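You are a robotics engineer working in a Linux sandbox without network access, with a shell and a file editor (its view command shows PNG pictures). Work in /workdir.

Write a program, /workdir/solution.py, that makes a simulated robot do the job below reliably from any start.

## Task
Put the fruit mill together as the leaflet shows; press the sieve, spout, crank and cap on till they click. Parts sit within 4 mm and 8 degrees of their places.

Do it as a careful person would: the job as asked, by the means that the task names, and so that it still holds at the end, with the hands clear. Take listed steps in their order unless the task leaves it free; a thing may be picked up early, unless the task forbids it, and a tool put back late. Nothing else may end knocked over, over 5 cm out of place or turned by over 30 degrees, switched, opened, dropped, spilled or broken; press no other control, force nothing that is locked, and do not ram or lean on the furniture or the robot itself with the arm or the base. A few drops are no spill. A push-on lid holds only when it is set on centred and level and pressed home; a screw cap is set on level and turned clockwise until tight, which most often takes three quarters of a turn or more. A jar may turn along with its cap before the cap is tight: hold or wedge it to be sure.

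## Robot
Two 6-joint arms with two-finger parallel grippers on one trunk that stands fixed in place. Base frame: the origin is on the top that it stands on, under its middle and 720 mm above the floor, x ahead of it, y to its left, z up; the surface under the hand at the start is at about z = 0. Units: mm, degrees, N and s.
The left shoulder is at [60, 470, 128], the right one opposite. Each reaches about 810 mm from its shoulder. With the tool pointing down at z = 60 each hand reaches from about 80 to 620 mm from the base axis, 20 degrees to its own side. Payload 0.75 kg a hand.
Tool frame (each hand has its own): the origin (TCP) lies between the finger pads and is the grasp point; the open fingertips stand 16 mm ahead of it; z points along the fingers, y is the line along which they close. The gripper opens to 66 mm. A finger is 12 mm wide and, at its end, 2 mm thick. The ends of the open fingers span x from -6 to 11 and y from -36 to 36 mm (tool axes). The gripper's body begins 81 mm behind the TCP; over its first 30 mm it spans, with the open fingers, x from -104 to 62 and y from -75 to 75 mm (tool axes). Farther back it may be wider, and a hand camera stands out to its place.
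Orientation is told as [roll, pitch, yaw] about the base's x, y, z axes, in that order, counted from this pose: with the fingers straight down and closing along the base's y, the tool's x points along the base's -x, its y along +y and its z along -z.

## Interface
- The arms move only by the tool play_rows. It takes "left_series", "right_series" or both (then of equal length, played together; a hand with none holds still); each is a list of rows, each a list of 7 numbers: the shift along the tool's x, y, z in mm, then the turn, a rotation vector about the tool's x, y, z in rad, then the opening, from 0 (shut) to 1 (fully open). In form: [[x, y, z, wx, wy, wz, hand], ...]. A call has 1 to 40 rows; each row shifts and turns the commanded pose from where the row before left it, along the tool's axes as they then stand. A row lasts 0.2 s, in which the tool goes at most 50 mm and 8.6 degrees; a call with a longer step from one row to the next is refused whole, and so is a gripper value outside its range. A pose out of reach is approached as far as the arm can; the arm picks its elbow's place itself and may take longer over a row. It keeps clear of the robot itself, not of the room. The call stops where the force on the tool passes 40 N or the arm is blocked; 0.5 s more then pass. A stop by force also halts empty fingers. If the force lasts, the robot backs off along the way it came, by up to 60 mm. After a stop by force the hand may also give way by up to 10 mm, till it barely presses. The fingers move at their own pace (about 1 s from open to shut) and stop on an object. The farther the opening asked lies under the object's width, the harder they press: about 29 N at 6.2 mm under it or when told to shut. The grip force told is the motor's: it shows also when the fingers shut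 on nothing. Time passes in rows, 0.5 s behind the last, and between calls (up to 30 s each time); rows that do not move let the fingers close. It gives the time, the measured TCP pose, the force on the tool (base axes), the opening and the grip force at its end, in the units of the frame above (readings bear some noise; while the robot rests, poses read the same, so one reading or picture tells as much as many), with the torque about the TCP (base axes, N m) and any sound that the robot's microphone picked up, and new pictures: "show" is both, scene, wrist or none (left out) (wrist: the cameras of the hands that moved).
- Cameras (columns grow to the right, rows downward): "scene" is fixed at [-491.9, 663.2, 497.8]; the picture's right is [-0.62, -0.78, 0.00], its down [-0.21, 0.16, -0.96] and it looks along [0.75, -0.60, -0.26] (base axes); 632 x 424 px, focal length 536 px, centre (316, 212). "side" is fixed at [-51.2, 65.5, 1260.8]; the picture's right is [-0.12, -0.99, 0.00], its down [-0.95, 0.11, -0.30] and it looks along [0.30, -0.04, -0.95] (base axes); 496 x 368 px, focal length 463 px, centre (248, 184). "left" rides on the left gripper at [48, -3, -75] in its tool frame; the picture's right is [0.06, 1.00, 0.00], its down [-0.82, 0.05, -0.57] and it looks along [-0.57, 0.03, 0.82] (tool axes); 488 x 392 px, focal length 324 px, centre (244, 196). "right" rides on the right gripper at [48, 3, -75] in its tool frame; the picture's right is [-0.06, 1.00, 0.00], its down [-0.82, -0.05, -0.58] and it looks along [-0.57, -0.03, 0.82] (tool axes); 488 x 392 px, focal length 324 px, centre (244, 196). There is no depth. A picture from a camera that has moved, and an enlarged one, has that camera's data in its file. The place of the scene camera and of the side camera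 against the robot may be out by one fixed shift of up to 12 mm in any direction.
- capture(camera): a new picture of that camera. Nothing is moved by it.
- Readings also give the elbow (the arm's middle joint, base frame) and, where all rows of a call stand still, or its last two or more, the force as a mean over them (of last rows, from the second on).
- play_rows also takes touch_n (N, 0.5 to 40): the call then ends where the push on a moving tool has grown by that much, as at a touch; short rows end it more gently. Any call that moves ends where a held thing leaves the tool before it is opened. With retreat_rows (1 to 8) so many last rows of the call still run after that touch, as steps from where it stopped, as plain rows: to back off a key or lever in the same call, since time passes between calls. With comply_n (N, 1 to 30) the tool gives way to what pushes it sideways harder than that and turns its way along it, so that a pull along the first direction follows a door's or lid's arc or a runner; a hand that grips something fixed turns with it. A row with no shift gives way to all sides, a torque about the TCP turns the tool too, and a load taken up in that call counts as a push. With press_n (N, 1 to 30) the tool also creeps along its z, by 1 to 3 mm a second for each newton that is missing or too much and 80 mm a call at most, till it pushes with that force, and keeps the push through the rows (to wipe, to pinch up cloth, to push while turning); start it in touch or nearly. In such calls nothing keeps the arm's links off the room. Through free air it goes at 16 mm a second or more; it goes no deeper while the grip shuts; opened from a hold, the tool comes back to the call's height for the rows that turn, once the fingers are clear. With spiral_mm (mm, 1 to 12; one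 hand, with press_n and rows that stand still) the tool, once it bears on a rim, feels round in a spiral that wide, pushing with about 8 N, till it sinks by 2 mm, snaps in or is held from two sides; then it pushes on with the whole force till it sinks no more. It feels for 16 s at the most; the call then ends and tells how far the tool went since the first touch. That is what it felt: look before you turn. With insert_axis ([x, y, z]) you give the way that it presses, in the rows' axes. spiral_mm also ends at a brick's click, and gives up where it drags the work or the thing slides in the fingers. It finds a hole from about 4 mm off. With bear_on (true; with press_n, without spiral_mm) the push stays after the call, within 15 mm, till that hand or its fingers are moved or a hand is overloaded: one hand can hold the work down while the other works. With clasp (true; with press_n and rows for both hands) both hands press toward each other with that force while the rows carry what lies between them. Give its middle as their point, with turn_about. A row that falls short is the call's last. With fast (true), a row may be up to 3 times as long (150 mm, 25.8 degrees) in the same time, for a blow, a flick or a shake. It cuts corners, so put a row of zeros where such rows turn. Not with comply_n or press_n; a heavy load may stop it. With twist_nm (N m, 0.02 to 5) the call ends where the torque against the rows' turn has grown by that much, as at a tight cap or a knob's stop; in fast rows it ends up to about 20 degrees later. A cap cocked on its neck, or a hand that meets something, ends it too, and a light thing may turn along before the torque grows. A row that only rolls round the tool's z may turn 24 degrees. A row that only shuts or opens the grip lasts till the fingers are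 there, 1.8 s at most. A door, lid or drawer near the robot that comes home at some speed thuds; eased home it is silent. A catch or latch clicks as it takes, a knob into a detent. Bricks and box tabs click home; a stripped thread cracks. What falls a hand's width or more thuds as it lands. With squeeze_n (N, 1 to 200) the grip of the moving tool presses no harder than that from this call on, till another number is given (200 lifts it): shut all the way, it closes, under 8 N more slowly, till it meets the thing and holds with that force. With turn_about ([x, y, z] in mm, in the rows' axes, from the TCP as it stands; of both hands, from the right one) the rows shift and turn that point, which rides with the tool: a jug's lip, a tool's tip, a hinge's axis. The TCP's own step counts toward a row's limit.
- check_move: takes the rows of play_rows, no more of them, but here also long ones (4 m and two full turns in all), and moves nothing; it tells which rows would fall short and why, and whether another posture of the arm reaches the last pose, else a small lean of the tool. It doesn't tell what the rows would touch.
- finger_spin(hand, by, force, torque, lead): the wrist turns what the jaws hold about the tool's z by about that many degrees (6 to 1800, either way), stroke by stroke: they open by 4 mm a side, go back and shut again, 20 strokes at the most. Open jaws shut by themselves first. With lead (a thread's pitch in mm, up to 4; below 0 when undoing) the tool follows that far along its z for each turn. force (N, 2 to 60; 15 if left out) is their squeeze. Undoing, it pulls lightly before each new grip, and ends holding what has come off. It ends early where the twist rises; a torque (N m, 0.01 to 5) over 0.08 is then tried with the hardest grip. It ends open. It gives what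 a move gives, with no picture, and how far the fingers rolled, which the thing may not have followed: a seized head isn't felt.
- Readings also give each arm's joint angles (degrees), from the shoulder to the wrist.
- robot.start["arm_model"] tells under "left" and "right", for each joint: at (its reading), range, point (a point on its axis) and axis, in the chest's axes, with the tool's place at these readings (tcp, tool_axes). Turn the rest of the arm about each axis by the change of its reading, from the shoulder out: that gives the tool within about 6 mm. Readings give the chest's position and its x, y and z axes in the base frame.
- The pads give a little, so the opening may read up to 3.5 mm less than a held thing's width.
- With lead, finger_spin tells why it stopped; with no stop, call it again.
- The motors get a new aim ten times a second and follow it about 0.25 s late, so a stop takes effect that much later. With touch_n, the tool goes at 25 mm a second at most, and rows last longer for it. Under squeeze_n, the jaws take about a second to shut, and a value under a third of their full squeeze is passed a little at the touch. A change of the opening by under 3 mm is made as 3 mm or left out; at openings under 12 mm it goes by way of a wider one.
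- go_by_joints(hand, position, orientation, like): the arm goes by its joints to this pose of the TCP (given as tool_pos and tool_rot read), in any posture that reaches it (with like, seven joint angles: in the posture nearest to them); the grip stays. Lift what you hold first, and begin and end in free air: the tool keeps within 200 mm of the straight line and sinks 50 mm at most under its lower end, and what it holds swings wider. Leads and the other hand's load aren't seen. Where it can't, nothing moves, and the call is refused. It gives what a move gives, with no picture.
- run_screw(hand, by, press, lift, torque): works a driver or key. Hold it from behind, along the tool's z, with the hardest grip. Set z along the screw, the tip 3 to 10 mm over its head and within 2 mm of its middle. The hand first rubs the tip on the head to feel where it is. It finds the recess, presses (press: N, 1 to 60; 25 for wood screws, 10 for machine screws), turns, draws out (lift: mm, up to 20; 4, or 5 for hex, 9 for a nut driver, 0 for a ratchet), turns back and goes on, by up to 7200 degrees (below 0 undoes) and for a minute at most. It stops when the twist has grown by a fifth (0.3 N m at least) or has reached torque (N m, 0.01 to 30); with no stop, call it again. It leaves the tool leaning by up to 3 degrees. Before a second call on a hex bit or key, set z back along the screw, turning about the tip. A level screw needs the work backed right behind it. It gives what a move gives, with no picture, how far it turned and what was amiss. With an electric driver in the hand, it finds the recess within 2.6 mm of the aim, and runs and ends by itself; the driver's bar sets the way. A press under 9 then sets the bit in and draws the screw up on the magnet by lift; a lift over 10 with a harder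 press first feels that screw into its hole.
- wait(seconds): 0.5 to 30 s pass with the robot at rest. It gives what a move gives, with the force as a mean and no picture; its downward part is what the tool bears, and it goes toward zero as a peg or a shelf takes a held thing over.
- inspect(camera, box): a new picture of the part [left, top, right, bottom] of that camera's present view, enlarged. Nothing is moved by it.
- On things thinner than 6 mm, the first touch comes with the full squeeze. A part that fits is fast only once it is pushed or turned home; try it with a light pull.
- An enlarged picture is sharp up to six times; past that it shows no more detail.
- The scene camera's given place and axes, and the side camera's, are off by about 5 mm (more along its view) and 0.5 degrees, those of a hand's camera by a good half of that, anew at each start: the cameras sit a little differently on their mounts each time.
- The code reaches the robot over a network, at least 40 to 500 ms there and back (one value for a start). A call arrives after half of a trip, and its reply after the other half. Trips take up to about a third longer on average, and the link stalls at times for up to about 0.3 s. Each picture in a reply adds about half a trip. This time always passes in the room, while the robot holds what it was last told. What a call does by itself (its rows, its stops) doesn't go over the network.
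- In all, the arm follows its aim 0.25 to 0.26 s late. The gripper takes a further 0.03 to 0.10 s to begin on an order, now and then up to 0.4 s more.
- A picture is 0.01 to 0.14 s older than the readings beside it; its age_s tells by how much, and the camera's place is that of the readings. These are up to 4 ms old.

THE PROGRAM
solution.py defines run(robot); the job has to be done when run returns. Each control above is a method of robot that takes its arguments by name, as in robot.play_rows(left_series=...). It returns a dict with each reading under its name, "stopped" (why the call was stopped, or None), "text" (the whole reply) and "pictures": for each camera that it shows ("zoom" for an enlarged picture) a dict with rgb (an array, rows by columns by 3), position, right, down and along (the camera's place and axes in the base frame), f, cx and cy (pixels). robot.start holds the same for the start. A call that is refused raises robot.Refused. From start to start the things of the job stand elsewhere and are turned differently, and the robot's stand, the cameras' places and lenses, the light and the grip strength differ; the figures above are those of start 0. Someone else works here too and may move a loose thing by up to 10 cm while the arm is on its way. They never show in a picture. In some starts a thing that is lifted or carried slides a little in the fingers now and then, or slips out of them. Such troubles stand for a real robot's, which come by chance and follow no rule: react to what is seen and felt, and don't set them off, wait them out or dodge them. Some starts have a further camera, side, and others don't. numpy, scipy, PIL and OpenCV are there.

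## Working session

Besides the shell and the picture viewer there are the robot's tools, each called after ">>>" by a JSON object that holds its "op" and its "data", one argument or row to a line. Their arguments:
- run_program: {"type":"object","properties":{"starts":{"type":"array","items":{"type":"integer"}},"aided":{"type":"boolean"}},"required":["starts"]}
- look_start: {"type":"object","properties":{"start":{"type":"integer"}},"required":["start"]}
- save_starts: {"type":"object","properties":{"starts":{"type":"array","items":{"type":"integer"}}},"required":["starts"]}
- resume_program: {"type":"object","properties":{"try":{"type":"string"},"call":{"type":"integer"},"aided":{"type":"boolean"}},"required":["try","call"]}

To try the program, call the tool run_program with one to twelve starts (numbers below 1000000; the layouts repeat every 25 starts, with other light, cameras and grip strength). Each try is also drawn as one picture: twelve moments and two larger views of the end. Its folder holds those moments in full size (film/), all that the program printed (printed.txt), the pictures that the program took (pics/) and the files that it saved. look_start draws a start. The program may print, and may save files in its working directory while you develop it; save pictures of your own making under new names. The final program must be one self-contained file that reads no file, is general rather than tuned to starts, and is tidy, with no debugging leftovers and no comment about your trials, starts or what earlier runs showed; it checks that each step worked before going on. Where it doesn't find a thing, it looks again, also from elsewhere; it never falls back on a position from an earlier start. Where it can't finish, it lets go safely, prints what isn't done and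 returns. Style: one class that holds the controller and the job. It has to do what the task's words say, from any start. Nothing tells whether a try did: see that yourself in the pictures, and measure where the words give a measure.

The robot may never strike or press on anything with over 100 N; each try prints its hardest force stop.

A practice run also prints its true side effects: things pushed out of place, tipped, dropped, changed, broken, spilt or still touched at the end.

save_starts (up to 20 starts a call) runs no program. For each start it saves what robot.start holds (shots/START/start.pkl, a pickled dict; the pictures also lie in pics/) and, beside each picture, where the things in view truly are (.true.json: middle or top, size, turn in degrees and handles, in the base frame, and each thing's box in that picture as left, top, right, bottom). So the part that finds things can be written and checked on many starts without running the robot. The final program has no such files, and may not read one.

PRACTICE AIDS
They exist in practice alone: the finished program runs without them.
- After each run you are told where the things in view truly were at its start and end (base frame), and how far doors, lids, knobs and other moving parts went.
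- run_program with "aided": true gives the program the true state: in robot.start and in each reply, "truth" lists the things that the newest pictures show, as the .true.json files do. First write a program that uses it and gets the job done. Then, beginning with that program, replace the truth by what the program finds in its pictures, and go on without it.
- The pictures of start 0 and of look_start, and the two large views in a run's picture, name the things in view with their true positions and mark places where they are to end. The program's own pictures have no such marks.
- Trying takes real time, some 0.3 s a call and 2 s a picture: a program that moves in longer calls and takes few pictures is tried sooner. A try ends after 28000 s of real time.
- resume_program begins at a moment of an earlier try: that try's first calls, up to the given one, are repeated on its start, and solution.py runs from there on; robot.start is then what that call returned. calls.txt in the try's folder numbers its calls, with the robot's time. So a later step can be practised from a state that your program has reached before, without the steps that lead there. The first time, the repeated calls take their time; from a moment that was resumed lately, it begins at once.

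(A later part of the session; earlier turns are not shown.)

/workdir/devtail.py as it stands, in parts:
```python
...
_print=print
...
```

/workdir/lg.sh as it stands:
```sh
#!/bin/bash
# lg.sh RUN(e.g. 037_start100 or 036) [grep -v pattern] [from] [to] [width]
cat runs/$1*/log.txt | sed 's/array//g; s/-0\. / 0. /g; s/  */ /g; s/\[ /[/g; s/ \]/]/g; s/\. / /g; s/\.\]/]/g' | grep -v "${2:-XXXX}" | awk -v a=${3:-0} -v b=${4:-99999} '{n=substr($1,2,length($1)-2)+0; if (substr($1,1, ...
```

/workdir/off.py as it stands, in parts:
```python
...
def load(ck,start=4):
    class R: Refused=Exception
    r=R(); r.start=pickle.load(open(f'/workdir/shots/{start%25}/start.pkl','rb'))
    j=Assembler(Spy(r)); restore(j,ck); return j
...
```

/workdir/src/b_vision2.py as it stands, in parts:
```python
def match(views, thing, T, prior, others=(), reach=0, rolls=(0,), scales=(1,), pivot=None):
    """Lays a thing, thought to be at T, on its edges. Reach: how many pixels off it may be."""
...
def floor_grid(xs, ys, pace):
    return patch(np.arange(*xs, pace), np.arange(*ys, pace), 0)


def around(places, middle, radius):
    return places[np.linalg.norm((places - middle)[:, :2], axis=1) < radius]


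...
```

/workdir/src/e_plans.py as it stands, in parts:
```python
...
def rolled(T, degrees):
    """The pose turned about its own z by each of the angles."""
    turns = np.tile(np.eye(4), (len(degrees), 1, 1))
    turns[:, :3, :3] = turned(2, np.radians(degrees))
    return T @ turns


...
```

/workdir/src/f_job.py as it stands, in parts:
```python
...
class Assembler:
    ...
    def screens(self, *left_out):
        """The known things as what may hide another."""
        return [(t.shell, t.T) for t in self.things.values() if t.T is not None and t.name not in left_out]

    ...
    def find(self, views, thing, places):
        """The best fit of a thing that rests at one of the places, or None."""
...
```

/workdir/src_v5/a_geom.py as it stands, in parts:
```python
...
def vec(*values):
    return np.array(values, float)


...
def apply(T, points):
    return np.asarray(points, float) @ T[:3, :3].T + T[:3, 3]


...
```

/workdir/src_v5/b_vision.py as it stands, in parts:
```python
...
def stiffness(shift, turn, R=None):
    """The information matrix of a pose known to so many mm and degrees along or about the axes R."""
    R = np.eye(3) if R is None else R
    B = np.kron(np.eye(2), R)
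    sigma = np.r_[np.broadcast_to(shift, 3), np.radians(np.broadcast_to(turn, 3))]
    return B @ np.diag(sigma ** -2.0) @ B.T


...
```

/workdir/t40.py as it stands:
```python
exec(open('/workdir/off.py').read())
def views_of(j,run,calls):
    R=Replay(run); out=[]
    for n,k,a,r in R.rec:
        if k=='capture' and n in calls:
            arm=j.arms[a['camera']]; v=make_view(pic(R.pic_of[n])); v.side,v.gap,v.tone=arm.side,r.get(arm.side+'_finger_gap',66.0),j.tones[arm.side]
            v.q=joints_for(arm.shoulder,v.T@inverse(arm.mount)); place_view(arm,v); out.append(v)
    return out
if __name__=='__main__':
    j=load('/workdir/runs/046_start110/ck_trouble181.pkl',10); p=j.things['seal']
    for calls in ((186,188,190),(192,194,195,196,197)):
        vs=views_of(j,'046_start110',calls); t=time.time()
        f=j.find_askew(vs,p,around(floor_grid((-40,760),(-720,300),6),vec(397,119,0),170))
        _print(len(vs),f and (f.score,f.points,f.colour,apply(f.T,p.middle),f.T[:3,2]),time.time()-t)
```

```bash
cd /workdir && cat src/c_things.py
```

```text
# ---------------------------------------------------------------- the things of the job (mm)
# Mill frame: origin on the table under the column, x toward the mouth. A part's z is its axis.
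AXIS_HEIGHT = 104.9
BOARD = 7.2
KNOB = 65.2 * EX
LEVEL = about(EY, 90)
CRADLED = np.array([[0, 0, 1], [-1, 0, 0], [0, -1, 0.0]])


def sleeve(outer, inner, z0, z1, **options):
    return lathe([(inner, z0), (outer, z0), (outer, z1), (inner, z1), (inner, z0)], **options)


def ring_on_board(outer, inner, top, x, y):
    return lathe([(outer + 1, BOARD), (outer, BOARD, 0.5), (outer, top), (inner, top), (inner, BOARD, 0.5),
                  (inner - 1, BOARD)], pose((x, y, 0)))


def patch(xs, ys, z):
    return np.array([(x, y, z) for x in xs for y in ys], float)


def band(radius, zs, count=6):
    return np.array([(radius * np.cos(a), radius * np.sin(a), z) for z in zs
                     for a in np.arange(count) * 2 * np.pi / count])


def make_thing(name, solids, colours, **facts):
    """Colours: for each tint, points inside the thing's outline ('bare' for points outside its wood)."""
    corners = np.vstack([apply(s.at, band(r, [z], 24)) for s in solids if s.kind == 'lathe' for r, z in s.rz]
                        + [s.points for s in solids if s.kind != 'lathe'])
    middle = (corners.min(0) + corners.max(0)) / 2
    known = dict(shell=solids, T=None, place=None, cradle=None, done=False, halo=len(colours) == 1,
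                 round=all(s.kind == 'cord' or (s.kind == 'lathe' and not s.at[:2, 3].any()) for s in solids))
    return Bag(**{**known, **facts}, name=name, solids=solids, colours=colours, corners=corners, middle=middle,
               radius=np.linalg.norm(corners - middle, axis=1).max())


def make_mill():
    solids = [block((-47.8, 202.1), (-55.8, 55.8), (0, BOARD), fillet=1.0),
              block((-32.9, 32.9), (-40, 40), (4.2, 13.1), fillet=0.8, spacing=3.1),
              lathe([(30, 13.1), (23.8, 13.1), (12.6, 39.2, 0), (12.6, 87)]),
              lathe([(5.3, -28.2), (22.9, -28.2), (22.9, 30.7, 0.5), (27.8, 30.7), (27.8, 34.9), (22.9, 34.9, 0.5),
                     (22.9, 52), (18.8, 52), (17.1, 50.3), (17.1, -17.5, 0), (5.3, -17.5, 0), (5.3, -28.2)],
                    pose((0, 0, AXIS_HEIGHT), LEVEL)),
              lathe([(21, 117), (21, 152), (16.6, 152), (16.3, 151.7), (16.3, 129)], pose((8.1, 0, 0))),
              ring_on_board(35.3, 31.9, 11, 88.1, 0), ring_on_board(27.3, 24.1, 11, 165.2, 0)]
    solids += [lathe([(4.1, 13.1), (4.1, 13.8, 0.5), (0, 13.8)], pose((x, y, 0))) for x in (-24, 24) for y in (-31, 31)]
    steel = np.vstack([patch((-20, 20), (-25, 25), 13), patch([0], [0], 45), patch([0], [0], 70),
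                       patch((-15, 10, 35), [0], AXIS_HEIGHT), patch([8], [0], 135)])
    bare = np.vstack([patch(range(-30, 200, 45), (-74, 74), 0), patch([220], (-35, 0, 35), 0)])
    return make_thing('mill', solids, dict(wood=patch(range(50, 200, 28), (-44, 0, 44), BOARD), steel=steel, bare=bare))


def make_rack():
    cradles = [(-42.3, -33.5, -127.5, 15.3, 31.7), (13, 20.8, -127.5, 15.3, 31.7), (-93.5, -84.7, -47.5, 19.4, 17),
               (-18.1, -10.3, -47.5, 13.4, 33.3), (36, 53.6, -47.5, 14.9, 29.7), (-25, -15.4, 27.5, 13, 34.2),
               (-34.9, -25.1, 107.5, 12.1, 33.9), (73.2, 82.8, 112.3, 12.2, 33.8), (27.1, 63, 47.4, 12.1, 34.1),
               (-81, -70.8, 42.5, 18.9, 18.2)]
    solids = [block((-105, 105), (-152.5, 152.5), (0, BOARD), fillet=1.0, spacing=5.3)]
    solids += [block((x0, x1), (y - half, y + half), (5, top), weight=0.5, spacing=3.3)
               for x0, x1, y, half, top in cradles]
    wood = np.vstack([patch((-90, -30, 30, 90), (-92, 0, 140), BOARD), patch((-90, 10, 90), (75,), BOARD)])
    bare = np.vstack([patch((-122, 122), (-120, -60, 0, 60, 120), 0), patch((-70, 0, 70), (-172, 172), 0)])
    return make_thing('rack', solids, dict(wood=wood, bare=bare, white=patch((-30, 0, 30, 60), [-127.5], 40),
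                                           red=patch((42, 56), [-47.5], 40), steel=patch((-80, -50), [-47.5], 40)))


def make_holder():
    solids = [block((-44.8, 44.8), (-79.6, 79.6), (0, BOARD), fillet=1.0),
              ring_on_board(22, 16.3, 21.4, 0, 35.5), ring_on_board(17, 12, 21.4, 0, -50)]
    bare = np.vstack([patch((-60, 60), (-60, 0, 60), 0), patch((-25, 25), (-95, 95), 0)])
    return make_thing('holder', solids, dict(wood=patch((-32, 0, 32), (-68, -22, 10, 68), BOARD), bare=bare))


def make_leaflet():
    sheet = hull([(x + back, y, z) for x, z in ((-96.8, 4.8), (54.4, 265)) for y in (-210.6, 210.6)
                  for back in (0, 1.5)], spacing=7.3)
    stand = hull([(x, y, z) for x, z in ((-99, 0), (55, 267), (98, 0)) for y in (-211, 211)])
    white = np.vstack([patch([-96.8 + 151.2 * t], np.linspace(-203, 203, 8), 4.8 + 260.2 * t)
                       for t in (0.02, 0.25, 0.5)])
    dull = np.vstack([patch([-115], np.linspace(-200, 200, 6), 0), patch([-85], (-232, 232), 0)])
    return make_thing('leaflet', [sheet], dict(white=white, dull=dull), shell=[stand])


def make_parts():
    """The parts in the leaflet's order, with their places on the mill and in the rack."""
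    def upright(x, z):
        return pose((x, 0, z))

    def on_axis(x):
        return pose((x, 0, AXIS_HEIGHT), LEVEL)

    def in_rack(x, y):
        return pose((x, y, 40), CRADLED)

    z = np.linspace(6.2, 131.5, 260)
    turn, r = 2 * np.pi * (z - 11.4) / 12.09, np.interp(z, (70.9, 137.5), (14.85, 4.7))
    shaft = [(0, -49.2), (3.9, -49.2, 0), (4.9, -48.2), (4.9, 0), (16.7, 0)]
    return [
        make_thing('bowl', [lathe([(0, 0), (28.7, 0, 0.5), (31.4, 9.7, 0), (40.8, 30, 0), (42, 48.4), (38.7, 48.4),
                                   (38.3, 30, 0), (27.1, 9.7, 0), (27.1, 4.2, 0.5), (0, 4.2)])],
                   dict(blue=np.vstack([band(22, [6]), band(36, [42])])), place=upright(88.1, BOARD)),
        make_thing('cup', [lathe([(0, 0), (20.8, 0, 0.5), (26, 51.1), (22.7, 51.1), (19.4, 2.8, 0.5), (0, 2.8)])],
                   dict(yellow=band(18, (6, 45))), place=upright(165.2, BOARD)),
        make_thing('auger', [lathe(shaft + [(16.7, 5.1), (12.6, 5.1, 0), (12.6, 74.2, 0), (5, 137.5), (0, 137.5)]),
                             cord(np.c_[r * np.cos(turn), r * np.sin(turn), z], 2.0, 0.6)],
                   dict(white=band(7, (5, 40, 75, 110), 3)), place=on_axis(-17.5), cradle=in_rack(-46.1, -127.5),
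                   shell=[lathe(shaft + [(16.7, 72), (6, 137.5), (0, 137.5)])]),
        make_thing('seal', [sleeve(27.8, 24.3, 0, 5.9)], dict(rust=band(26, [3], 14)), place=on_axis(34.9),
                   cradle=in_rack(-78.1, 42.5)),
        make_thing('sieve', [lathe([(24.9, 0), (27.9, 0), (27.9, 13.8), (21.5, 13.8, 0.5), (13.1, 72.8, 0.5),
                                    (15.9, 72.8), (15.9, 76), (12.5, 76, 0.5), (12.5, 88.4), (5.1, 88.4), (5.1, 76, 0),
                                    (17.6, 10.7), (24.9, 10.7, 0.5), (24.9, 0)])],
                   dict(steel=band(9, (7, 30, 55, 80), 3)), place=on_axis(41.2), cradle=in_rack(-95.4, -47.5)),
        make_thing('spout', [lathe([(13, 0), (15.6, 0), (15.6, 21.9, 0.4), (11.7, 36), (9.1, 36), (13, 21.9, 0),
                                    (13, 0)])],
                   dict(red=band(10, (5, 28), 4)), place=on_axis(117.2), cradle=in_rack(31.9, -47.5)),
        make_thing('collar', [sleeve(11.7, 6.4, 0, 12.2)], dict(brass=band(8.5, [6])), place=on_axis(-40.4),
                   cradle=in_rack(-26.2, 27.5)),
        make_thing('crank', [sleeve(11, 5.4, 0, 14.1), block((8, 66.7), (-6.8, 6.8), (1, 7), fillet=0.5, spacing=2.7),
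                             lathe([(0, -48.3), (7.8, -48.3, 0.6), (10.8, -45.3, 0.6), (10.8, -1.4, 0.6),
                                    (7.8, 1.6, 0.6), (0, 1.6)], pose(KNOB))],
                   dict(brown=band(4, (-38, -24, -10), 3) + KNOB, steel=patch((0, 20, 40), [0], 4)),
                   place=on_axis(-54.5), cradle=in_rack(71.2, 112.4)),
        make_thing('cap', [lathe([(0, 0), (8.7, 0, 0.6), (10.6, 1.9, 0.6), (10.6, 17.8), (5.3, 17.8), (5.3, 5, 0),
                                  (0, 5)])],
                   dict(black=band(6, (5, 13), 4)), place=on_axis(-72.3), cradle=in_rack(-38.9, 107.5)),
        make_thing('hopper', [lathe([(12.5, 0), (15.4, 0), (15.4, 20.4, 0.5), (21, 20.4), (21, 21.2, 0),
                                     (47.2, 58.1, 0.5), (47.2, 74.4), (43.6, 74.4), (43.6, 58.5, 0.4), (18.2, 24, 0.4),
                                     (12.5, 24), (12.5, 0)])],
                   dict(white=np.vstack([band(28, [42]), band(41, [68])])), place=upright(8.1, 131.6)),
        make_thing('pusher', [lathe([(0, 0), (10.6, 0), (10.6, 18, 0.3), (17.5, 18, 0.5), (17.5, 23.3, 0.7),
                                     (7.2, 23.3, 0.3), (7.2, 78.8, 0.3), (12.7, 82.5, 0.5), (12.7, 94.1, 0.5),
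                                     (9.6, 97.4, 0.5), (0, 97.4)])],
                   dict(red=np.vstack([band(6, (8, 21, 88), 3), band(0, (35, 50, 65), 1)])), place=upright(8.1, 137.3)),
    ]


# ---------------------------------------------------------------- distances, for keeping clear
def distance_to(solid, points):
    """The signed distance of points from a solid (a little short near a hull's corners)."""
    P = apply(solid.back, points)
    if solid.kind == 'hull':
        return (P @ solid.planes[:, :3].T + solid.planes[:, 3]).max(1)
    r, z = np.hypot(P[:, 0], P[:, 1]), P[:, 2]
    (r0, z0), (dr, dz) = solid.rz[:-1].T[:, :, None], np.diff(solid.rz, axis=0).T[:, :, None]
    t = (((r - r0) * dr + (z - z0) * dz) / (dr * dr + dz * dz)).clip(0, 1)
    distance = np.hypot(r - r0 - t * dr, z - z0 - t * dz).min(0)
    t = (z - z0) / np.where(dz == 0, 1e-9, dz)
    inside = (((z > z0) != (z > z0 + dz)) & (r0 + t * dr > r)).sum(0) % 2 == 1
    return np.where(inside, -distance, distance)


def swollen(solid, by):
    """A solid with its hollows filled, grown on all sides."""
    if solid.kind == 'hull':
        return Bag(**{**vars(solid), 'planes': solid.planes - (0, 0, 0, by), 'radius': solid.radius + 1.8 * by})
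    turns = np.radians(np.arange(0, 360, 30))
    rz = (solid.rz[:, None] + by * np.c_[np.cos(turns), np.sin(turns)]).reshape(-1, 2)
    rz = np.vstack([rz[rz[:, 0] > 0], rz * (0, 1)])
    rz = rz[ConvexHull(rz).vertices]
    return lathe(np.roll(rz, -np.lexsort(rz.T[::-1])[0], axis=0), solid.at, weight=0)


def gaps(balls, bodies, most=40.0, table=True):
    """The free distance between each ball (x, y, z, radius) and the table or the bodies."""
    flat = balls.reshape(-1, 4)
    free = np.minimum(flat[:, 2] - flat[:, 3] if table else np.full(len(flat), np.inf), most)
    for solids, T in bodies:
        centres = apply(T, [s.centre for s in solids])
        middle = centres.mean(0)
        extent = max(norm(c - middle) + s.radius for c, s in zip(centres, solids))
        close = np.flatnonzero(np.linalg.norm(flat[:, :3] - middle, axis=1) - flat[:, 3] < extent + most)
        P, radius = apply(inverse(T), flat[close, :3]), flat[close, 3]
        for solid in solids:
            near = np.flatnonzero(np.linalg.norm(P - solid.centre, axis=1) - radius - solid.radius < free[close])
            if len(near):
                free[close[near]] = np.minimum(free[close[near]], distance_to(solid, P[near]) - radius[near])
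    return free.reshape(balls.shape[:-1])


def footing(thing, places):
    """How far inside a thing's board each of the places lies."""
    P, board = apply(inverse(thing.T), places), thing.solids[0].points
    return np.minimum(P - board.min(0), board.max(0) - P)[:, :2].min(1)


def moved(T, balls):
    """Balls carried by one pose or by a stack of them."""
    centres = balls[:, :3] @ np.swapaxes(T[..., :3, :3], -1, -2) + T[..., None, :3, 3]
    return np.concatenate([centres, np.broadcast_to(balls[:, 3:], centres.shape[:-1] + (1,))], -1)


def balls_of(thing):
    """Small balls spread over a thing's skin."""
    cells = {}
    for solid in thing.shell:
        if solid.kind == 'lathe':
            rz = np.vstack([np.linspace(a, b, int(norm(b - a) / 8) + 2) for a, b in zip(solid.rz[:-1], solid.rz[1:])])
            points = apply(solid.at, np.vstack([band(max(r - 3, 0), [z], int(r * 0.6) + 1) for r, z in rz]))
        else:
            points = solid.rims[:, :3]
        cells.update({tuple((p // 7).astype(int)): p for p in points})
    return np.c_[list(cells.values()), np.full(len(cells), 3.0)]


def resting_turns(part):
    """For each way in which a part can lie on the table, upright first, its turns."""
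    corners = part.corners - balls_of(part)[:, :3].mean(0)
    planes = ConvexHull(corners).equations
    ways = []
    for normal, height in zip(planes[:, :3], -planes[:, 3]):
        tipped = unit(band(np.tan(np.radians(20)), [1], 8) @ swing(EZ, normal).T)
        balanced = (planes[:, :3] @ normal * height + planes[:, 3]).max() < 0.05
        if balanced and (corners @ tipped.T).max(0).min() > 0.99 * height:
            down = vec(np.hypot(*normal[:2]), 0, normal[2]) if part.round else normal
            if all(angle(down, other) > 10 for other in ways + [-part.sense * EZ] * part.reversible):
                ways.append(down)
    return [[about(EZ, yaw) @ swing(down, -EZ)
             for yaw in ([0] if part.round and abs(down[2]) > 0.99 else range(0, 360, 15))]
            for down in sorted(ways, key=lambda down: down[2])]
```

```bash
cd /workdir && cat src/e_plans.py
```

```text
# ---------------------------------------------------------------- how each part is held and put on
HOVER, LIFT = 55.0, 55.0
SETBACKS = 10
MARGINS = (14, 7, 1)


def make_grasp(point, along, across, width, depth, cost, short=0.0):
    """Depth: how far the fingertips reach past the contact. Short: how far from its seat the part is let go."""
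    R, contact = np.c_[np.cross(across, along), across, along], vec(3.2, 0, 16 - depth)
    return Bag(T=pose(point - R @ contact, R), contact=contact, width=width, cost=cost, short=short, soft=False)


def round_grasps(sense, radius, z, width, tilts, depths, cost=0.0):
    """Grasps across a round part, or of its wall. Tilt 0 is square to its axis, 90 along the way that it goes on."""
    grasps = []
    for tilt in tilts:
        along = -EX * np.cos(np.radians(tilt)) + sense * EZ * np.sin(np.radians(tilt))
        for across in (EY, -EY):
            blind = tilt < 60 and np.cross(across, along)[2] * sense > 0
            price = cost + abs(tilt - tilts[0]) / 8 + 8 * blind
            grasps += [make_grasp(vec(0, radius, z), along, across, width, depth, price + (depths[0] - depth) / 2)
                       for depth in depths]
    return grasps


def soft_grasps(grasps):
    """Light grasps by the fingers' leading corners; they squash the part till something is put through it."""
    return [Bag(**{**vars(g), 'soft': True, 'T': shifted(g.T, 3 * g.T[:3, 0] * np.sign(g.T[2, 0]))}) for g in grasps]


def turned_grasps(grasps, angles):
    """The grasps turned about the part's axis by each of the angles, the first being best."""
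    return [Bag(**{**vars(g), 'T': pose(R=about(EZ, a)) @ g.T, 'cost': g.cost + abs(a - angles[0]) / 30})
            for g in grasps for a in angles]


def face_grasps(point, along, width, leans, depth, short):
    """Grasps that close along the part's axis."""
    return [make_grasp(vec(*point), about(EZ, lean) @ along, across, width, depth,
                       4 * (np.cross(across, along)[0] > 0), short) for lean in leans for across in (EZ, -EZ)]


def method(sense, gates, base, grasps, **rest):
    """How a part is put on.

    sense: which way along its z it goes on; base: what it goes onto; run, aside: where that way begins;
    gates: how far from its seat it meets narrow places; beyond: how far past its seat it is led;
    grasps, holds, rescues: how it is carried, pushed home and turned over;
    leeway: how far short it may rest, at first and after repeated pushes; play: how far beside it may hang;
    vivid: how much of its colour a view has to show."""
    usual = dict(holds=grasps, rescues=[], run=gates[0] + 25, aside=0, beyond=1.0, leeway=(3, 3.5), play=12, vivid=0.17,
                 keyed=False, clicks=False, reversible=False, standing=False)
    progress = dict(bias=np.zeros(3), clicked=False, last=None, steps=0, setbacks=0, searches=0, relaid=0, pushes=0,
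                    presses=0)
    return {**usual, **progress, **rest, 'sense': sense, 'gates': gates, 'base': base, 'grasps': grasps}


def make_methods():
    slants, steep, inverted = (30, 40, 20, 50, 10), (90, 70, 110, 50, 130), (-50, -35, -65)
    across = soft_grasps(round_grasps(-1, 0, 3, 55.6, slants, [4]) + round_grasps(-1, 0, 5.4, 55.6, (50, 60), [4], 5))
    leans = (0, -15, 15, -30, 30)

    def knob_grasps(z, tilts, angles):
        grasps = turned_grasps(round_grasps(1, 0, z, 21.6, tilts, [7]), angles)
        return [Bag(**{**vars(g), 'T': shifted(g.T, KNOB)}) for g in grasps]

    return dict(
        bowl=method(-1, [4], 'mill', round_grasps(-1, 40.1, 39.5, 3.2, steep, [9]), run=20, aside=28, standing=True),
        cup=method(-1, [4], 'mill', round_grasps(-1, 0, 40, 49.8, (90, 70, 50, 30), [8])
                   + round_grasps(-1, 23.6, 42, 3.2, steep, [9], 3), standing=True,
                   rescues=round_grasps(-1, 0, 30, 47.7, [0], [8]) + round_grasps(-1, 0, 14, 44.5, inverted, [8])),
        auger=method(-1, [118.7, 69.5, 49.2], 'mill', round_grasps(-1, 0, 82, 29, slants, [8]), beyond=3.5,
                     leeway=(3, 7), rescues=round_grasps(-1, 0, 45, 31, (0, -25), [8])),
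        seal=method(-1, [17.1], 'mill', across, holds=across + face_grasps((26, 0, 3), -EX, 5.9, [0], 2, 8),
                    run=105, leeway=(3, 11), vivid=0.4, play=22, reversible=True),
        sieve=method(-1, [10.8], 'mill', round_grasps(-1, 0, 25, 39.8, slants, [8, 5]), clicks=True, run=100,
                     rescues=round_grasps(-1, 0, 25, 39.8, (-10, -35, -50), [8])),
        spout=method(-1, [12.4], 'sieve', round_grasps(-1, 0, 12, 31.2, slants, [6, 4]), clicks=True,
                     rescues=round_grasps(-1, 0, 12, 31.2, (-10, -35, -50), [6])),
        collar=method(1, [38.5], 'auger', round_grasps(1, 0, 5, 23.4, slants + (0, -10), [5, 3.5, 2.5, 1.5]),
                      leeway=(3, 4), reversible=True),
        crank=method(1, [26.3], 'auger',
                     face_grasps((23, 0, 4), EY, 6, leans, 5, 1.5) + face_grasps((23, 0, 4), -EY, 6, leans, 5, 1.5),
                     holds=turned_grasps(round_grasps(1, 0, 6, 22, slants, [5, 2.5]), (180, 160, 200, 140, 220)),
                     rescues=knob_grasps(-30, (45, 0, -45, 25), (90, -90))
                     + turned_grasps(round_grasps(1, 0, 12, 22, (-45, -60), [3]), (90, -90)),
                     nudges=knob_grasps(-39, (35, 45, 25, 55, 15), (180, 165, 195, 150, 210)), clicks=True, keyed=True),
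        cap=method(1, [12.2], 'auger', round_grasps(1, 0, 8, 21.2, (15, 25, 5, 35, -5, -15, 50), [5, 3.5, 2.5]),
                   clicks=True, rescues=round_grasps(1, 0, 11, 21.2, inverted, [5, 3.5])),
        hopper=method(-1, [20.4], 'mill', round_grasps(-1, 45.4, 67, 3.6, steep, [7.5]), leeway=(4, 5),
                      rescues=round_grasps(-1, 0, 11, 30.8, (-20, -35, -50, -5, 10), [6])),
        pusher=method(-1, [21.5], 'hopper', round_grasps(-1, 0, 88, 24.6, (90, 70, 50, 30, 40), [6]), run=93,
                      leeway=(7, 7), rescues=round_grasps(-1, 0, 60, 14.4, (0, 20, 45, -20, -45), [6])))


def make_fixtures(arms, rack):
    """Room taken up by the robot's mast and bases, and by the other kit that stands left of the rack."""
    solids = [block((-250, 50), (-70, 35), (0, 900))]
    for arm in arms.values():
        solids.append(lathe([(0, 0), (112, 0), (112, 25), (98, 45), (98, 190), (0, 190)],
                            pose(arm.shoulder * (1, 1, 0))))
    edge = 200 if rack.T is None else apply(rack.T, rack.corners)[:, 1].max() + 35
    solids += [block((170, 760), (edge, 900), (0, 125)), block((190, 760), (edge + 190, 900), (0, 215)),
               hull([(x, y, z) for x, z in ((520, 0), (660, 270), (760, 0)) for y in (edge + 20, 900)])]
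    return [([solid], np.eye(4)) for solid in solids]


def shifted(T, shift):
    T = np.array(T)
    T[..., :3, 3] += shift
    return T


def backed(T, distance):
    return shifted(T, -distance * T[..., :3, 2])


def rolled(T, degrees):
    """The pose turned about its own z by each of the angles."""
    turns = np.tile(np.eye(4), (len(degrees), 1, 1))
    turns[:, :3, :3] = turned(2, np.radians(degrees))
    return T @ turns


def joint_path(arm, a, b, pace=1.0):
    """Evenly spaced postures after a, up to b, close enough together for one row each."""
    T = chain(arm.shoulder, a + (b - a) * np.linspace(0, 1, 9)[:, None])[0]
    shift = np.linalg.norm(np.diff(T[:, :3, 3], axis=0), axis=1).max()
    turn = np.degrees(np.linalg.norm(rotvec(np.swapaxes(T[:-1, :3, :3], 1, 2) @ T[1:, :3, :3]), axis=1)).max()
    count = int(max(8 * shift / 30, 8 * turn / 6, np.degrees(abs(b - a).max()) / 6) / pace) + 1
    return a + (b - a) * (np.arange(count)[:, None] + 1) / count


def riding(arm, gap=None):
    """Balls that fill the hand and its load."""
    balls = hand_balls(arm.gap if gap is None else gap)
    return balls if arm.load is None else np.vstack([balls, moved(arm.grip, arm.load.balls)])


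def clearance(arm, q, balls, bodies, most=40.0):
    """The least free distance round the arm in each of the postures."""
    return gaps(arm_balls(arm.shoulder, q + arm.error[:6], balls), bodies, most).min(-1)


def find_route(arm, goal, bodies, random):
    """Postures that lead to the goal with room to spare, or None."""
    balls = riding(arm)
    ends = np.array([arm.q, goal])
    room = clearance(arm, ends, balls, bodies)
    tips = tool_pose(arm, ends)

    def trial(stops):
        stops = [arm.q] + stops + [goal]
        path = np.vstack([joint_path(arm, a, b) for a, b in zip(stops, stops[1:])])
        gone = np.linalg.norm(tool_pose(arm, path)[:, None, :3, 3] - tips[:, :3, 3], axis=2)
        free = clearance(arm, path, balls, bodies)
        need = np.minimum((room - 3 + 0.2 * np.maximum(gone - 30, 0)).min(1), 30)
        return (free - need).min() if (free > np.minimum(need, 12) - 3).all() else -np.inf, path

    def raised(T, height):
        q = readings_for(arm, shifted(T, EZ * max(height - T[2, 3], 30)))
        return q.clip(*RANGES[arm.side])

    def tucked(q):
        return np.r_[q[0], np.radians([-18, 92]), 0.3 * q[3], np.radians(92), q[5]]

    best = trial([])
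    high = [[raised(T, height) for T in tips] for height in (0, 220, 300)]
    ways = [stops for a, b in high for stops in ([a], [b], [a, b])]
    ways += [[a, tucked(arm.q), tucked(goal), b] for a, b in high]
    for k in range(60):
        if best[0] >= -k / 4:
            break
        if k >= len(ways):
            a, b = high[k % 3]
            via = tucked(arm.q + (goal - arm.q) * random.uniform(-0.2, 1.2, 6)) + random.normal(0, 0.25, 6)
            ways.append([a, via.clip(*RANGES[arm.side]), b])
        best = max(best, trial(ways[k]), key=lambda t: t[0])
    return best[1] if np.isfinite(best[0]) else None


def strain(arm, q):
    """A cost for postures near the joints' limits, or with the wrist or the elbow nearly straight."""
    return (np.maximum(8 - ease(arm, q), 0) + np.maximum(30 - np.degrees(q[..., 4]), 0) / 2
            + np.maximum(50 - np.degrees(q[..., 2]), 0) / 3) / 2


def disfavour(arm, q):
    """A cost for postures like one that gave trouble."""
    return sum(4 * (abs(q - shunned).max(-1) < 0.4) for shunned in arm.shunned)


def judge(arm, stations):
    """The cost of each case, for stations given as (stack of tool poses, balls, bodies, least free distance)."""
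    postures = [readings_for(arm, T) for T, _, _, _ in stations]
    cost = np.max([np.where(ease(arm, q) > 1, strain(arm, q) + disfavour(arm, q), np.inf) for q in postures], 0)
    cramped = np.zeros(len(cost))
    for q, (_, balls, bodies, least) in zip(postures, stations):
        alive = np.flatnonzero(np.isfinite(cost))
        if len(alive):
            wanted = 3 + abs(least)
            spare = clearance(arm, q[alive], balls, bodies, least + wanted) - least
            cost[alive[spare < 0]] = np.inf
            cramped[alive] += (1 - spare / wanted) ** 2
    return cost + 4 * cramped


def turns_of(part, T):
    """The poses that a part's symmetry makes the same as T; the first has its x up, if it can."""
    if not part.round and part.name != 'auger':
        return T[None]
    x = np.cross(np.cross(T[:3, 2], EZ if abs(T[2, 2]) < 0.95 else EX), T[:3, 2])
    level = pose(T[:3, 3], np.c_[unit(x), np.cross(T[:3, 2], unit(x)), T[:3, 2]])
    return rolled(level, np.arange(0, 360, 10))


def slant(T):
    """How far the fingers are from pointing down, in degrees."""
    return np.degrees(np.arccos(np.clip(-T[..., 2, 2], -1, 1)))


def opened(grasp, room):
    return min(grasp.width + 2 * room, WIDEST)


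def best_pick(arm, part, T, grasp, bodies, lift=LIFT):
    """The cost and the tool's pose of the best way to take the part, resting at T, with this grasp."""
    G = turns_of(part, T) @ grasp.T
    wide, shut = hand_balls(opened(grasp, 9)), hand_balls(grasp.width)
    every = bodies + [(part.shell, T)]
    cost = judge(arm, [(G, shut, bodies, 0), (G, wide, every, 0.5), (backed(G, 20), wide, every, 1),
                       (backed(G, HOVER), wide, every, 5)] + [(shifted(G, lift * EZ), shut, bodies, 5)] * (lift > 0))
    cost += slant(G) / 20 + abs(G[:, 2, 1]) * 6
    return cost.min(), G[cost.argmin()]


def best_put(arm, part, grasp, berth, bodies, loose, start=None):
    """The cost and the tool's pose of the best way to carry the part into the berth, or to push it there from start."""
    swings = np.arange(-90, 91, 15) if part.keyed and grasp.short else np.zeros(1)
    seats = rolled(berth.T, swings) if part.keyed else turns_of(part, berth.T)
    S = shifted(seats @ grasp.T, -grasp.short * berth.way)
    if start is not None:
        k = (S[:, :3, :3] * start[:3, :3]).sum((1, 2)).argmax()
        S, swings = S[[k]], swings[[k % len(swings)]]
    wide, shut = hand_balls(opened(grasp, 3.5)), hand_balls(grasp.width)
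    load = np.vstack([shut, moved(inverse(grasp.T), part.balls)])
    stations = [(S, shut, bodies, -0.5), (S, wide, bodies, 0), (backed(S, HOVER), wide, bodies, 5)]
    if start is None:
        stations += [(S, load, loose, -3.5), (shifted(S, -berth.way * part.gates[0]), shut, bodies, 0.5),
                     (shifted(S, berth.entry + grasp.short * berth.way), load, bodies, 3)]
    cost = judge(arm, stations) + slant(S) / 20 + abs(S[:, 2, 1]) * 6 + abs(swings) / 15
    if part.clicks and not grasp.short:
        cost += np.maximum(drag(arm, S, berth.way) - 8, 0) / 3
    camera = S @ arm.mount
    cost += 8 * (1 - dots(camera[:, :3, 2], unit(berth.landmark - camera[:, :3, 3])))
    return cost.min(), S[cost.argmin()]


def parking(T):
    """The berth for setting a part down at T."""
    return Bag(T=T, way=-EZ, final=False, entry=LIFT * EZ)


def vantages(arm, point, distance, bodies):
    """Postures from which the hand's camera sees a point from that far, beside the fingers and from different sides."""
    T = np.array([pose(R=heading(yaw, tilt)) for yaw in range(0, 360, 15) for tilt in (0, 15, 30, -15)])
    T[:, :3, 3] = point - T[:, :3, :3] @ (arm.mount[:3, 3] + distance * vec(-0.34, 0, 0.94))
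    cost = judge(arm, [(T, hand_balls(WIDEST), bodies, 20)]) + slant(T) / 15
    return [readings_for(arm, T[k]) for k in peaks(-cost, T[:, :3, 0], 1.0, 4)]
```

```bash
cd /workdir && cat t46.py && cat off.py && cat t48.py && cat x19.py && grep -n "def placed" -A8 src/*.py && grep -n "def cord" -A10 src/a_geom.py && grep -n "def stiffness" -A12 src/*.py
```

```text
exec(open('/workdir/t40.py').read().split("if __name__")[0])
def test(ck,lay,name,run,calls,near=None):
    j=load(f'/workdir/runs/{ck}.pkl',lay); p=j.things[name]; p.T=None
    for a in j.arms.values(): a.load=None
    vs=views_of(j,run,calls); t=time.time()
    j.look_at=lambda *a: (_print('look again',a),vs)[1]
    r=j.locate(vs,p,around(floor_grid((-40,760),(-720,300),6),p.last if near is None else near,170))
    _print(name,r,p.T is not None and (apply(p.T,p.middle),p.T[:3,2],match(vs,p,p.T,stiffness(1,1),j.screens(name)).score),round(time.time()-t),p.round)
test('058_start217/ck_trouble118',17,'auger','058_start217',(124,126,129),vec(290,-251,0))
test('058_start217/ck_trouble118',17,'auger','058_start217',(131,133,135),vec(290,-251,0))
from replay import *
os.chdir('/tmp'); exec(open('/workdir/solution.py').read())
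def load(ck,start=4):
    class R: Refused=Exception
    r=R(); r.start=pickle.load(open(f'/workdir/shots/{start%25}/start.pkl','rb'))
    j=Assembler(Spy(r)); restore(j,ck); return j
J=judge
def dbg(arm,st):
    c=np.array([np.where(ease(arm,readings_for(arm,T))>1,clearance(arm,readings_for(arm,T),b,bo)-l,-99) for T,b,bo,l in st]); k=c.min(0).argmax()
    q=readings_for(arm,st[c[:,k].argmin()][0][k]); B=arm_balls(arm.shoulder,q+arm.error[:6],st[c[:,k].argmin()][1]); w=gaps(B,st[c[:,k].argmin()][2]).argmin()
    print('    ',arm.side,c[:,k].round(1),B[w].round(1),w,np.degrees(q).round()); return J(arm,st)
def why(j,part,grasps,arms=('right',),lift=LIFT):
    global judge
    judge=dbg; bodies,loose=j.obstacles(part)
    for g in grasps:
        print('  grasp',round(g.cost,1),g.T[:3,2].round(2),16-g.contact[2])
        for a in arms:
            best_pick(j.arms[a],part,part.T,g,bodies,lift); best_put(j.arms[a],part,g,j.berth(part),bodies,loose,lift>0)
    judge=J
exec(open('/workdir/off.py').read())
def study(ck,lay,name,T):
    j=load(f'/workdir/runs/{ck}.pkl',lay); p=j.things[name]; p.T=T(p); j.margin=1
    bodies,loose=j.obstacles(p)
    _print(name,'edge',apply(j.rack.T,j.rack.corners)[:,1].max()+35,'leaflet',j.things['leaflet'].T[:3,3])
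    for a in j.arms.values():
        _print(a.side,[round(best_pick(a,p,p.T,g,bodies)[0],1) for g in p.grasps+p.rescues])
    return j,p
j,p=study('058_start219/ck_trouble299',19,'spout',lambda p:pose(vec(533,92,15.6)-swing(EZ,vec(.99,-.15,0))@p.middle,swing(EZ,vec(.99,-.15,0))))
why(j,p,p.grasps[:6:2]+p.rescues[:2],('left',))
j,p=study('058_start221/ck_trouble207',21,'seal',lambda p:pose((491,-88,0)))
exec_x14=None
def _draw_on(j,r,a):
    global DRAW
    DRAW=True
    log('SURVEY mill',j.mill.T[:3,3].round(),j.mill.T[:3,0].round(2),' '.join(f'{t.name} {None if t.T is None else apply(t.T,t.middle).round().astype(int)}' for t in j.things.values() if t.cradle is None))
wrap('survey',None,_draw_on)
NM=dict(bowl='pulp bowl',cup='peel cup',auger='auger',seal='mill seal',collar='brass collar',hopper='hopper',pusher='pusher',sieve='cone sieve',spout='peel spout',crank='crank',cap='crank cap')
RNG=np.random.default_rng(); DROPS=[]
_put=Assembler.put
def put(self,plan):
    arm,part=plan.arm,plan.part
    if part.name in DROPS:
        DROPS.remove(part.name)
        goal=readings_for(arm,shifted(self.tool_for(plan),plan.berth.entry))
        for o in self.arms.values():
            if o is not arm and abs(o.q-self.lookout(o,HOME)).max()>0.2: self.travel_alone(o,self.lookout(o,HOME))
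        path=find_route(arm,goal,self.bodies(),self.random)
        k=int(len(path)*RNG.uniform(0.05,0.8)); self.follow(arm,path[:k+1])
        arm.opening=min(1,(plan.grasp.width+14)/66); self.follow(arm,path[k:k+5]); arm.opening=0
        self.robot.wait(seconds=3); self.robot.capture(camera='scene'); t=Spy.truth.get(NM[part.name],{})
        log('DROP',part.name,'from',self.focus(arm).round(),'truth',t.get('centre'),t.get('tilt'))
        raise Trouble('test drop '+part.name)
    return _put(self,plan)
Assembler.put=put
wrap('find_again',None,lambda j,r,p: log('  truth',Spy.truth.get(NM[p.name],{}).get('centre'),Spy.truth.get(NM[p.name],{}).get('tilt')))
def main(job):
    DROPS.extend(RNG.choice(POOL,COUNT,replace=False)); log('DROPS',DROPS)
    job.run()
SETBACKS=5
POOL=list(NM); COUNT=4
src/a_geom.py:164:def placed(solid, T):
src/a_geom.py-165-    return Bag(**{**vars(solid), 'at': T @ solid.at, 'back': inverse(T @ solid.at), 'centre': apply(T, solid.centre)})
src/a_geom.py-166-
src/a_geom.py-167-
src/a_geom.py-168-def outline(solid, eye):
src/a_geom.py-169-    """Points, tangents, weights (0 where turned away) and outward normals (0 on creases) of edges seen from eye."""
src/a_geom.py-170-    eye = apply(solid.back, eye)
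src/a_geom.py-171-    e = solid.rims
src/a_geom.py-172-    P, T, n1, n2 = e[:, :3], e[:, 3:6], e[:, 6:9], e[:, 9:12]
155:def cord(points, radius, weight=1.0):
156-    """A round bead laid along a curve."""
157-    points = np.asarray(points, float)
158-    centre = points.mean(0)
159-    return Bag(kind='cord', at=np.eye(4), back=np.eye(4), points=points, run=unit(np.gradient(points, axis=0)),
160-               r=np.broadcast_to(radius, len(points)), weight=weight, rims=np.zeros((0, 15)), centre=centre,
161-               radius=np.linalg.norm(points - centre, axis=1).max() + np.max(radius))
162-
163-
164-def placed(solid, T):
165-    return Bag(**{**vars(solid), 'at': T @ solid.at, 'back': inverse(T @ solid.at), 'centre': apply(T, solid.centre)})
src/b_vision.py:101:def stiffness(shift, turn, R=None):
src/b_vision.py-102-    """The information matrix of a pose known to so many mm and degrees along or about the axes R."""
src/b_vision.py-103-    R = np.eye(3) if R is None else R
src/b_vision.py-104-    B = np.kron(np.eye(2), R)
src/b_vision.py-105-    sigma = np.r_[np.broadcast_to(shift, 3), np.radians(np.broadcast_to(turn, 3))]
src/b_vision.py-106-    return B @ np.diag(sigma ** -2.0) @ B.T
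src/b_vision.py-107-
src/b_vision.py-108-
src/b_vision.py-109-def settle(views, edges, prior, pivot, start=None, reaches=(6, 3, 2)):
src/b_vision.py-110-    """The motion of the edges (one set per view) that lays them best on the pictures' edges."""
src/b_vision.py-111-    M = np.eye(4) if start is None else start
src/b_vision.py-112-    data = np.zeros((6, 6))
src/b_vision.py-113-    for reach in reaches:
```

```bash
cd /workdir && cat > t49.py <<'E'
exec(open('/workdir/t40.py').read().split("if __name__")[0])
def test(ck,lay,name,run,calls,near=None):
    j=load(f'/workdir/runs/{ck}.pkl',lay); p=j.things[name]; p.T=None
    for a in j.arms.values(): a.load=None
    vs=views_of(j,run,calls); t=time.time()
    f=j.find(vs,p,around(floor_grid((-40,760),(-720,300),6),near,170))
    _print('found',f and (apply(f.T,p.middle).round(),f.T[:3,2].round(2),round(f.score,2),round(f.colour,2),f.points))
    if f:
        for T in rolled(f.T,np.arange(0,360,30)):
            g=match(vs,p,T,stiffness((4,4,8),3,T[:3,:3]),j.screens(name),6)
            _print(round(g.score,2),apply(g.T,p.middle).round(),g.T[:3,2].round(2))
test('058_start217/ck_trouble118',17,'auger','058_start217',(124,126,129),vec(290,-251,0))
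test('058_start217/ck_trouble118',17,'auger','058_start217',(131,133,135),vec(290,-251,0))
E
python3 t49.py; ./lg.sh 058_start217 | grep -n -i "auger\|DROP" | head -40
```

```text
found (array([ 203., -171.,   16.]), array([ 0.3 , -0.95, -0.02]), np.float64(0.22), np.float64(0.63), 1066)
0.22 [ 203. -171.   16.] [ 0.3  -0.95 -0.01]
0.24 [ 199. -162.   17.] [ 0.33 -0.94  0.02]
0.24 [ 199. -162.   16.] [ 0.33 -0.94 -0.01]
0.22 [ 200. -167.   17.] [ 0.33 -0.94  0.01]
0.23 [ 200. -166.   17.] [ 0.33 -0.94  0.04]
0.26 [ 200. -166.   17.] [ 0.33 -0.94  0.03]
0.23 [ 201. -165.   16.] [ 0.3  -0.96 -0.  ]
0.28 [ 200. -167.   16.] [ 0.33 -0.95 -0.01]
0.24 [ 201. -168.   19.] [ 0.32 -0.95 -0.05]
0.25 [ 201. -169.   16.] [ 0.33 -0.94  0.01]
0.23 [ 203. -169.   16.] [ 0.3  -0.95  0.  ]
0.22 [ 203. -170.   16.] [ 0.3  -0.95 -0.01]
found (array([ 198., -162.,   15.]), array([ 0.31, -0.95,  0.02]), np.float64(0.22), np.float64(0.6), 1171)
0.23 [ 198. -162.   15.] [ 0.31 -0.95  0.04]
0.25 [ 198. -163.   16.] [ 0.32 -0.95  0.04]
0.25 [ 199. -164.   16.] [ 0.32 -0.95  0.01]
0.22 [ 199. -164.   16.] [ 0.32 -0.95 -0.01]
0.24 [ 200. -166.   15.] [ 0.33 -0.94  0.06]
0.28 [ 200. -167.   16.] [ 0.33 -0.94  0.04]
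0.28 [ 200. -167.   16.] [ 0.33 -0.94  0.03]
0.28 [ 200. -168.   16.] [ 0.33 -0.95  0.01]
0.19 [ 197. -158.   16.] [ 0.31 -0.95  0.02]
0.2 [ 197. -159.   16.] [ 0.31 -0.95  0.02]
0.2 [ 198. -161.   14.] [ 0.31 -0.95  0.09]
0.21 [ 198. -161.   15.] [ 0.31 -0.95  0.07]
1:[0] DROPS [np.str_('collar'), np.str_('spout'), np.str_('auger'), np.str_('pusher')]
84:[103] auger: right cost 6.9 g0.0 w29 d8.0 pick z[-0.4 0.5 -0.8] x[-0.2 -0.9 -0.4] put z[0 0.5 -0.9] x[0 -0.9 -0.5]
87:[106] match auger 0.39 323 [0.1 -0.4 0.1] [-0.3 -0.6 0.2]
88:[106] tint auger 1.0
91:[109] match auger 0.38 281 [0 0 -0] [-0.2 -0.4 0.1]
92:[109] tint auger 1.0
95:[112] match auger 0.35 228 [-0.2 0.7 -0.5] [1.4 0 0]
96:[112] tint auger 1.0
97:[114] match auger 0.36 228 [-0.1 0.1 -0.1] [0 -0.1 0]
98:[114] tint auger 1.0
100:[118] DROP auger from [266 -158 286] truth [200.0, -170.0, 17.0] 90
101:[118] TROUBLE test drop auger 
104:[120] TROUBLE the auger is not in the fingers 
106:[121] FIND AGAIN auger [290.83 -251.47 305.35]
113:[129] match auger 0.11 573 [-0.8 -6.3 1.6] [-2 -0.1 0.1]
114:[129] match auger 0.11 572 [-0.5 0.6 0.2] [-1.8 -0.1 0.4]
115:[129] match auger 0.12 573 [0.1 7.4 -0.9] [-1.4 0 0.5]
116:[129] match auger 0.08 627 [-2.1 4.9 -0.5] [-0.6 -0.3 2]
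117:[129] match auger 0.06 684 [-4.6 3.1 1.8] [-1.4 -0.1 -1.1]
118:[129] match auger 0.06 723 [-4.2 5.1 0.8] [-1.3 -0.4 -1.6]
119:[129] match auger 0.07 772 [-1.9 5.3 1.7] [-2.2 -0.5 -0.1]
120:[129] match auger 0.07 845 [-3.6 0.4 2.5] [-1.6 -0.1 -0.3]
121:[129] match auger 0.08 920 [-4.2 -3.7 0] [1.9 0.5 0.4]
122:[129] match auger 0.09 973 [0.3 -0.3 0.5] [1.8 0.7 1.1]
123:[129] match auger 0.11 1002 [-0.2 6.6 1.6] [2.2 0.6 1.3]
124:[129] match auger 0.11 1113 [-4.1 6.8 4.9] [1.3 0.5 -2.8]
125:[129] match auger 0.07 1131 [-2.8 5.1 -2.9] [-0.5 -0.1 -1.6]
126:[129] match auger 0.07 1136 [-4.4 4.6 0] [2.2 0.4 -1.4]
127:[129] match auger 0.06 1152 [-4.5 5.9 -0.7] [-0.2 -0.1 -2.2]
128:[129] match auger 0.05 1171 [-5.1 3.7 -0.4] [2.1 -0.1 -0.6]
129:[129] match auger 0.04 1169 [-3.8 2.3 -1.3] [-0.2 -0.2 -0.4]
130:[129] match auger 0.06 1236 [0.8 -1.1 -4.9] [-2.9 0.7 -0.8]
131:[129] match auger 0.06 1257 [5.4 -0.3 1.8] [3 -0.2 1.4]
132:[129] match auger 0.06 1230 [3.4 -6 -1.3] [-0.9 -0.2 -1.7]
133:[129] match auger 0.07 1237 [3.9 -4 2.1] [-3.8 -0.7 -1.4]
134:[129] match auger 0.08 127 [0.7 0.2 -0.5] [0.5 -0.1 0.4]
135:[129] match auger 0.23 1068 [9.5 -2.8 2.6] [-0.6 0 2.4]
136:[129] match auger 0.15 1081 [7 -5 0.8] [-1.4 -0.5 3.1]
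137:[129] match auger 0.1 736 [-3.8 -16.3 -1.4] [0 0.8 -1.8]
138:[129] match auger 0.12 707 [11.9 -1.4 13.1] [1.8 -1.6 1.1]
```

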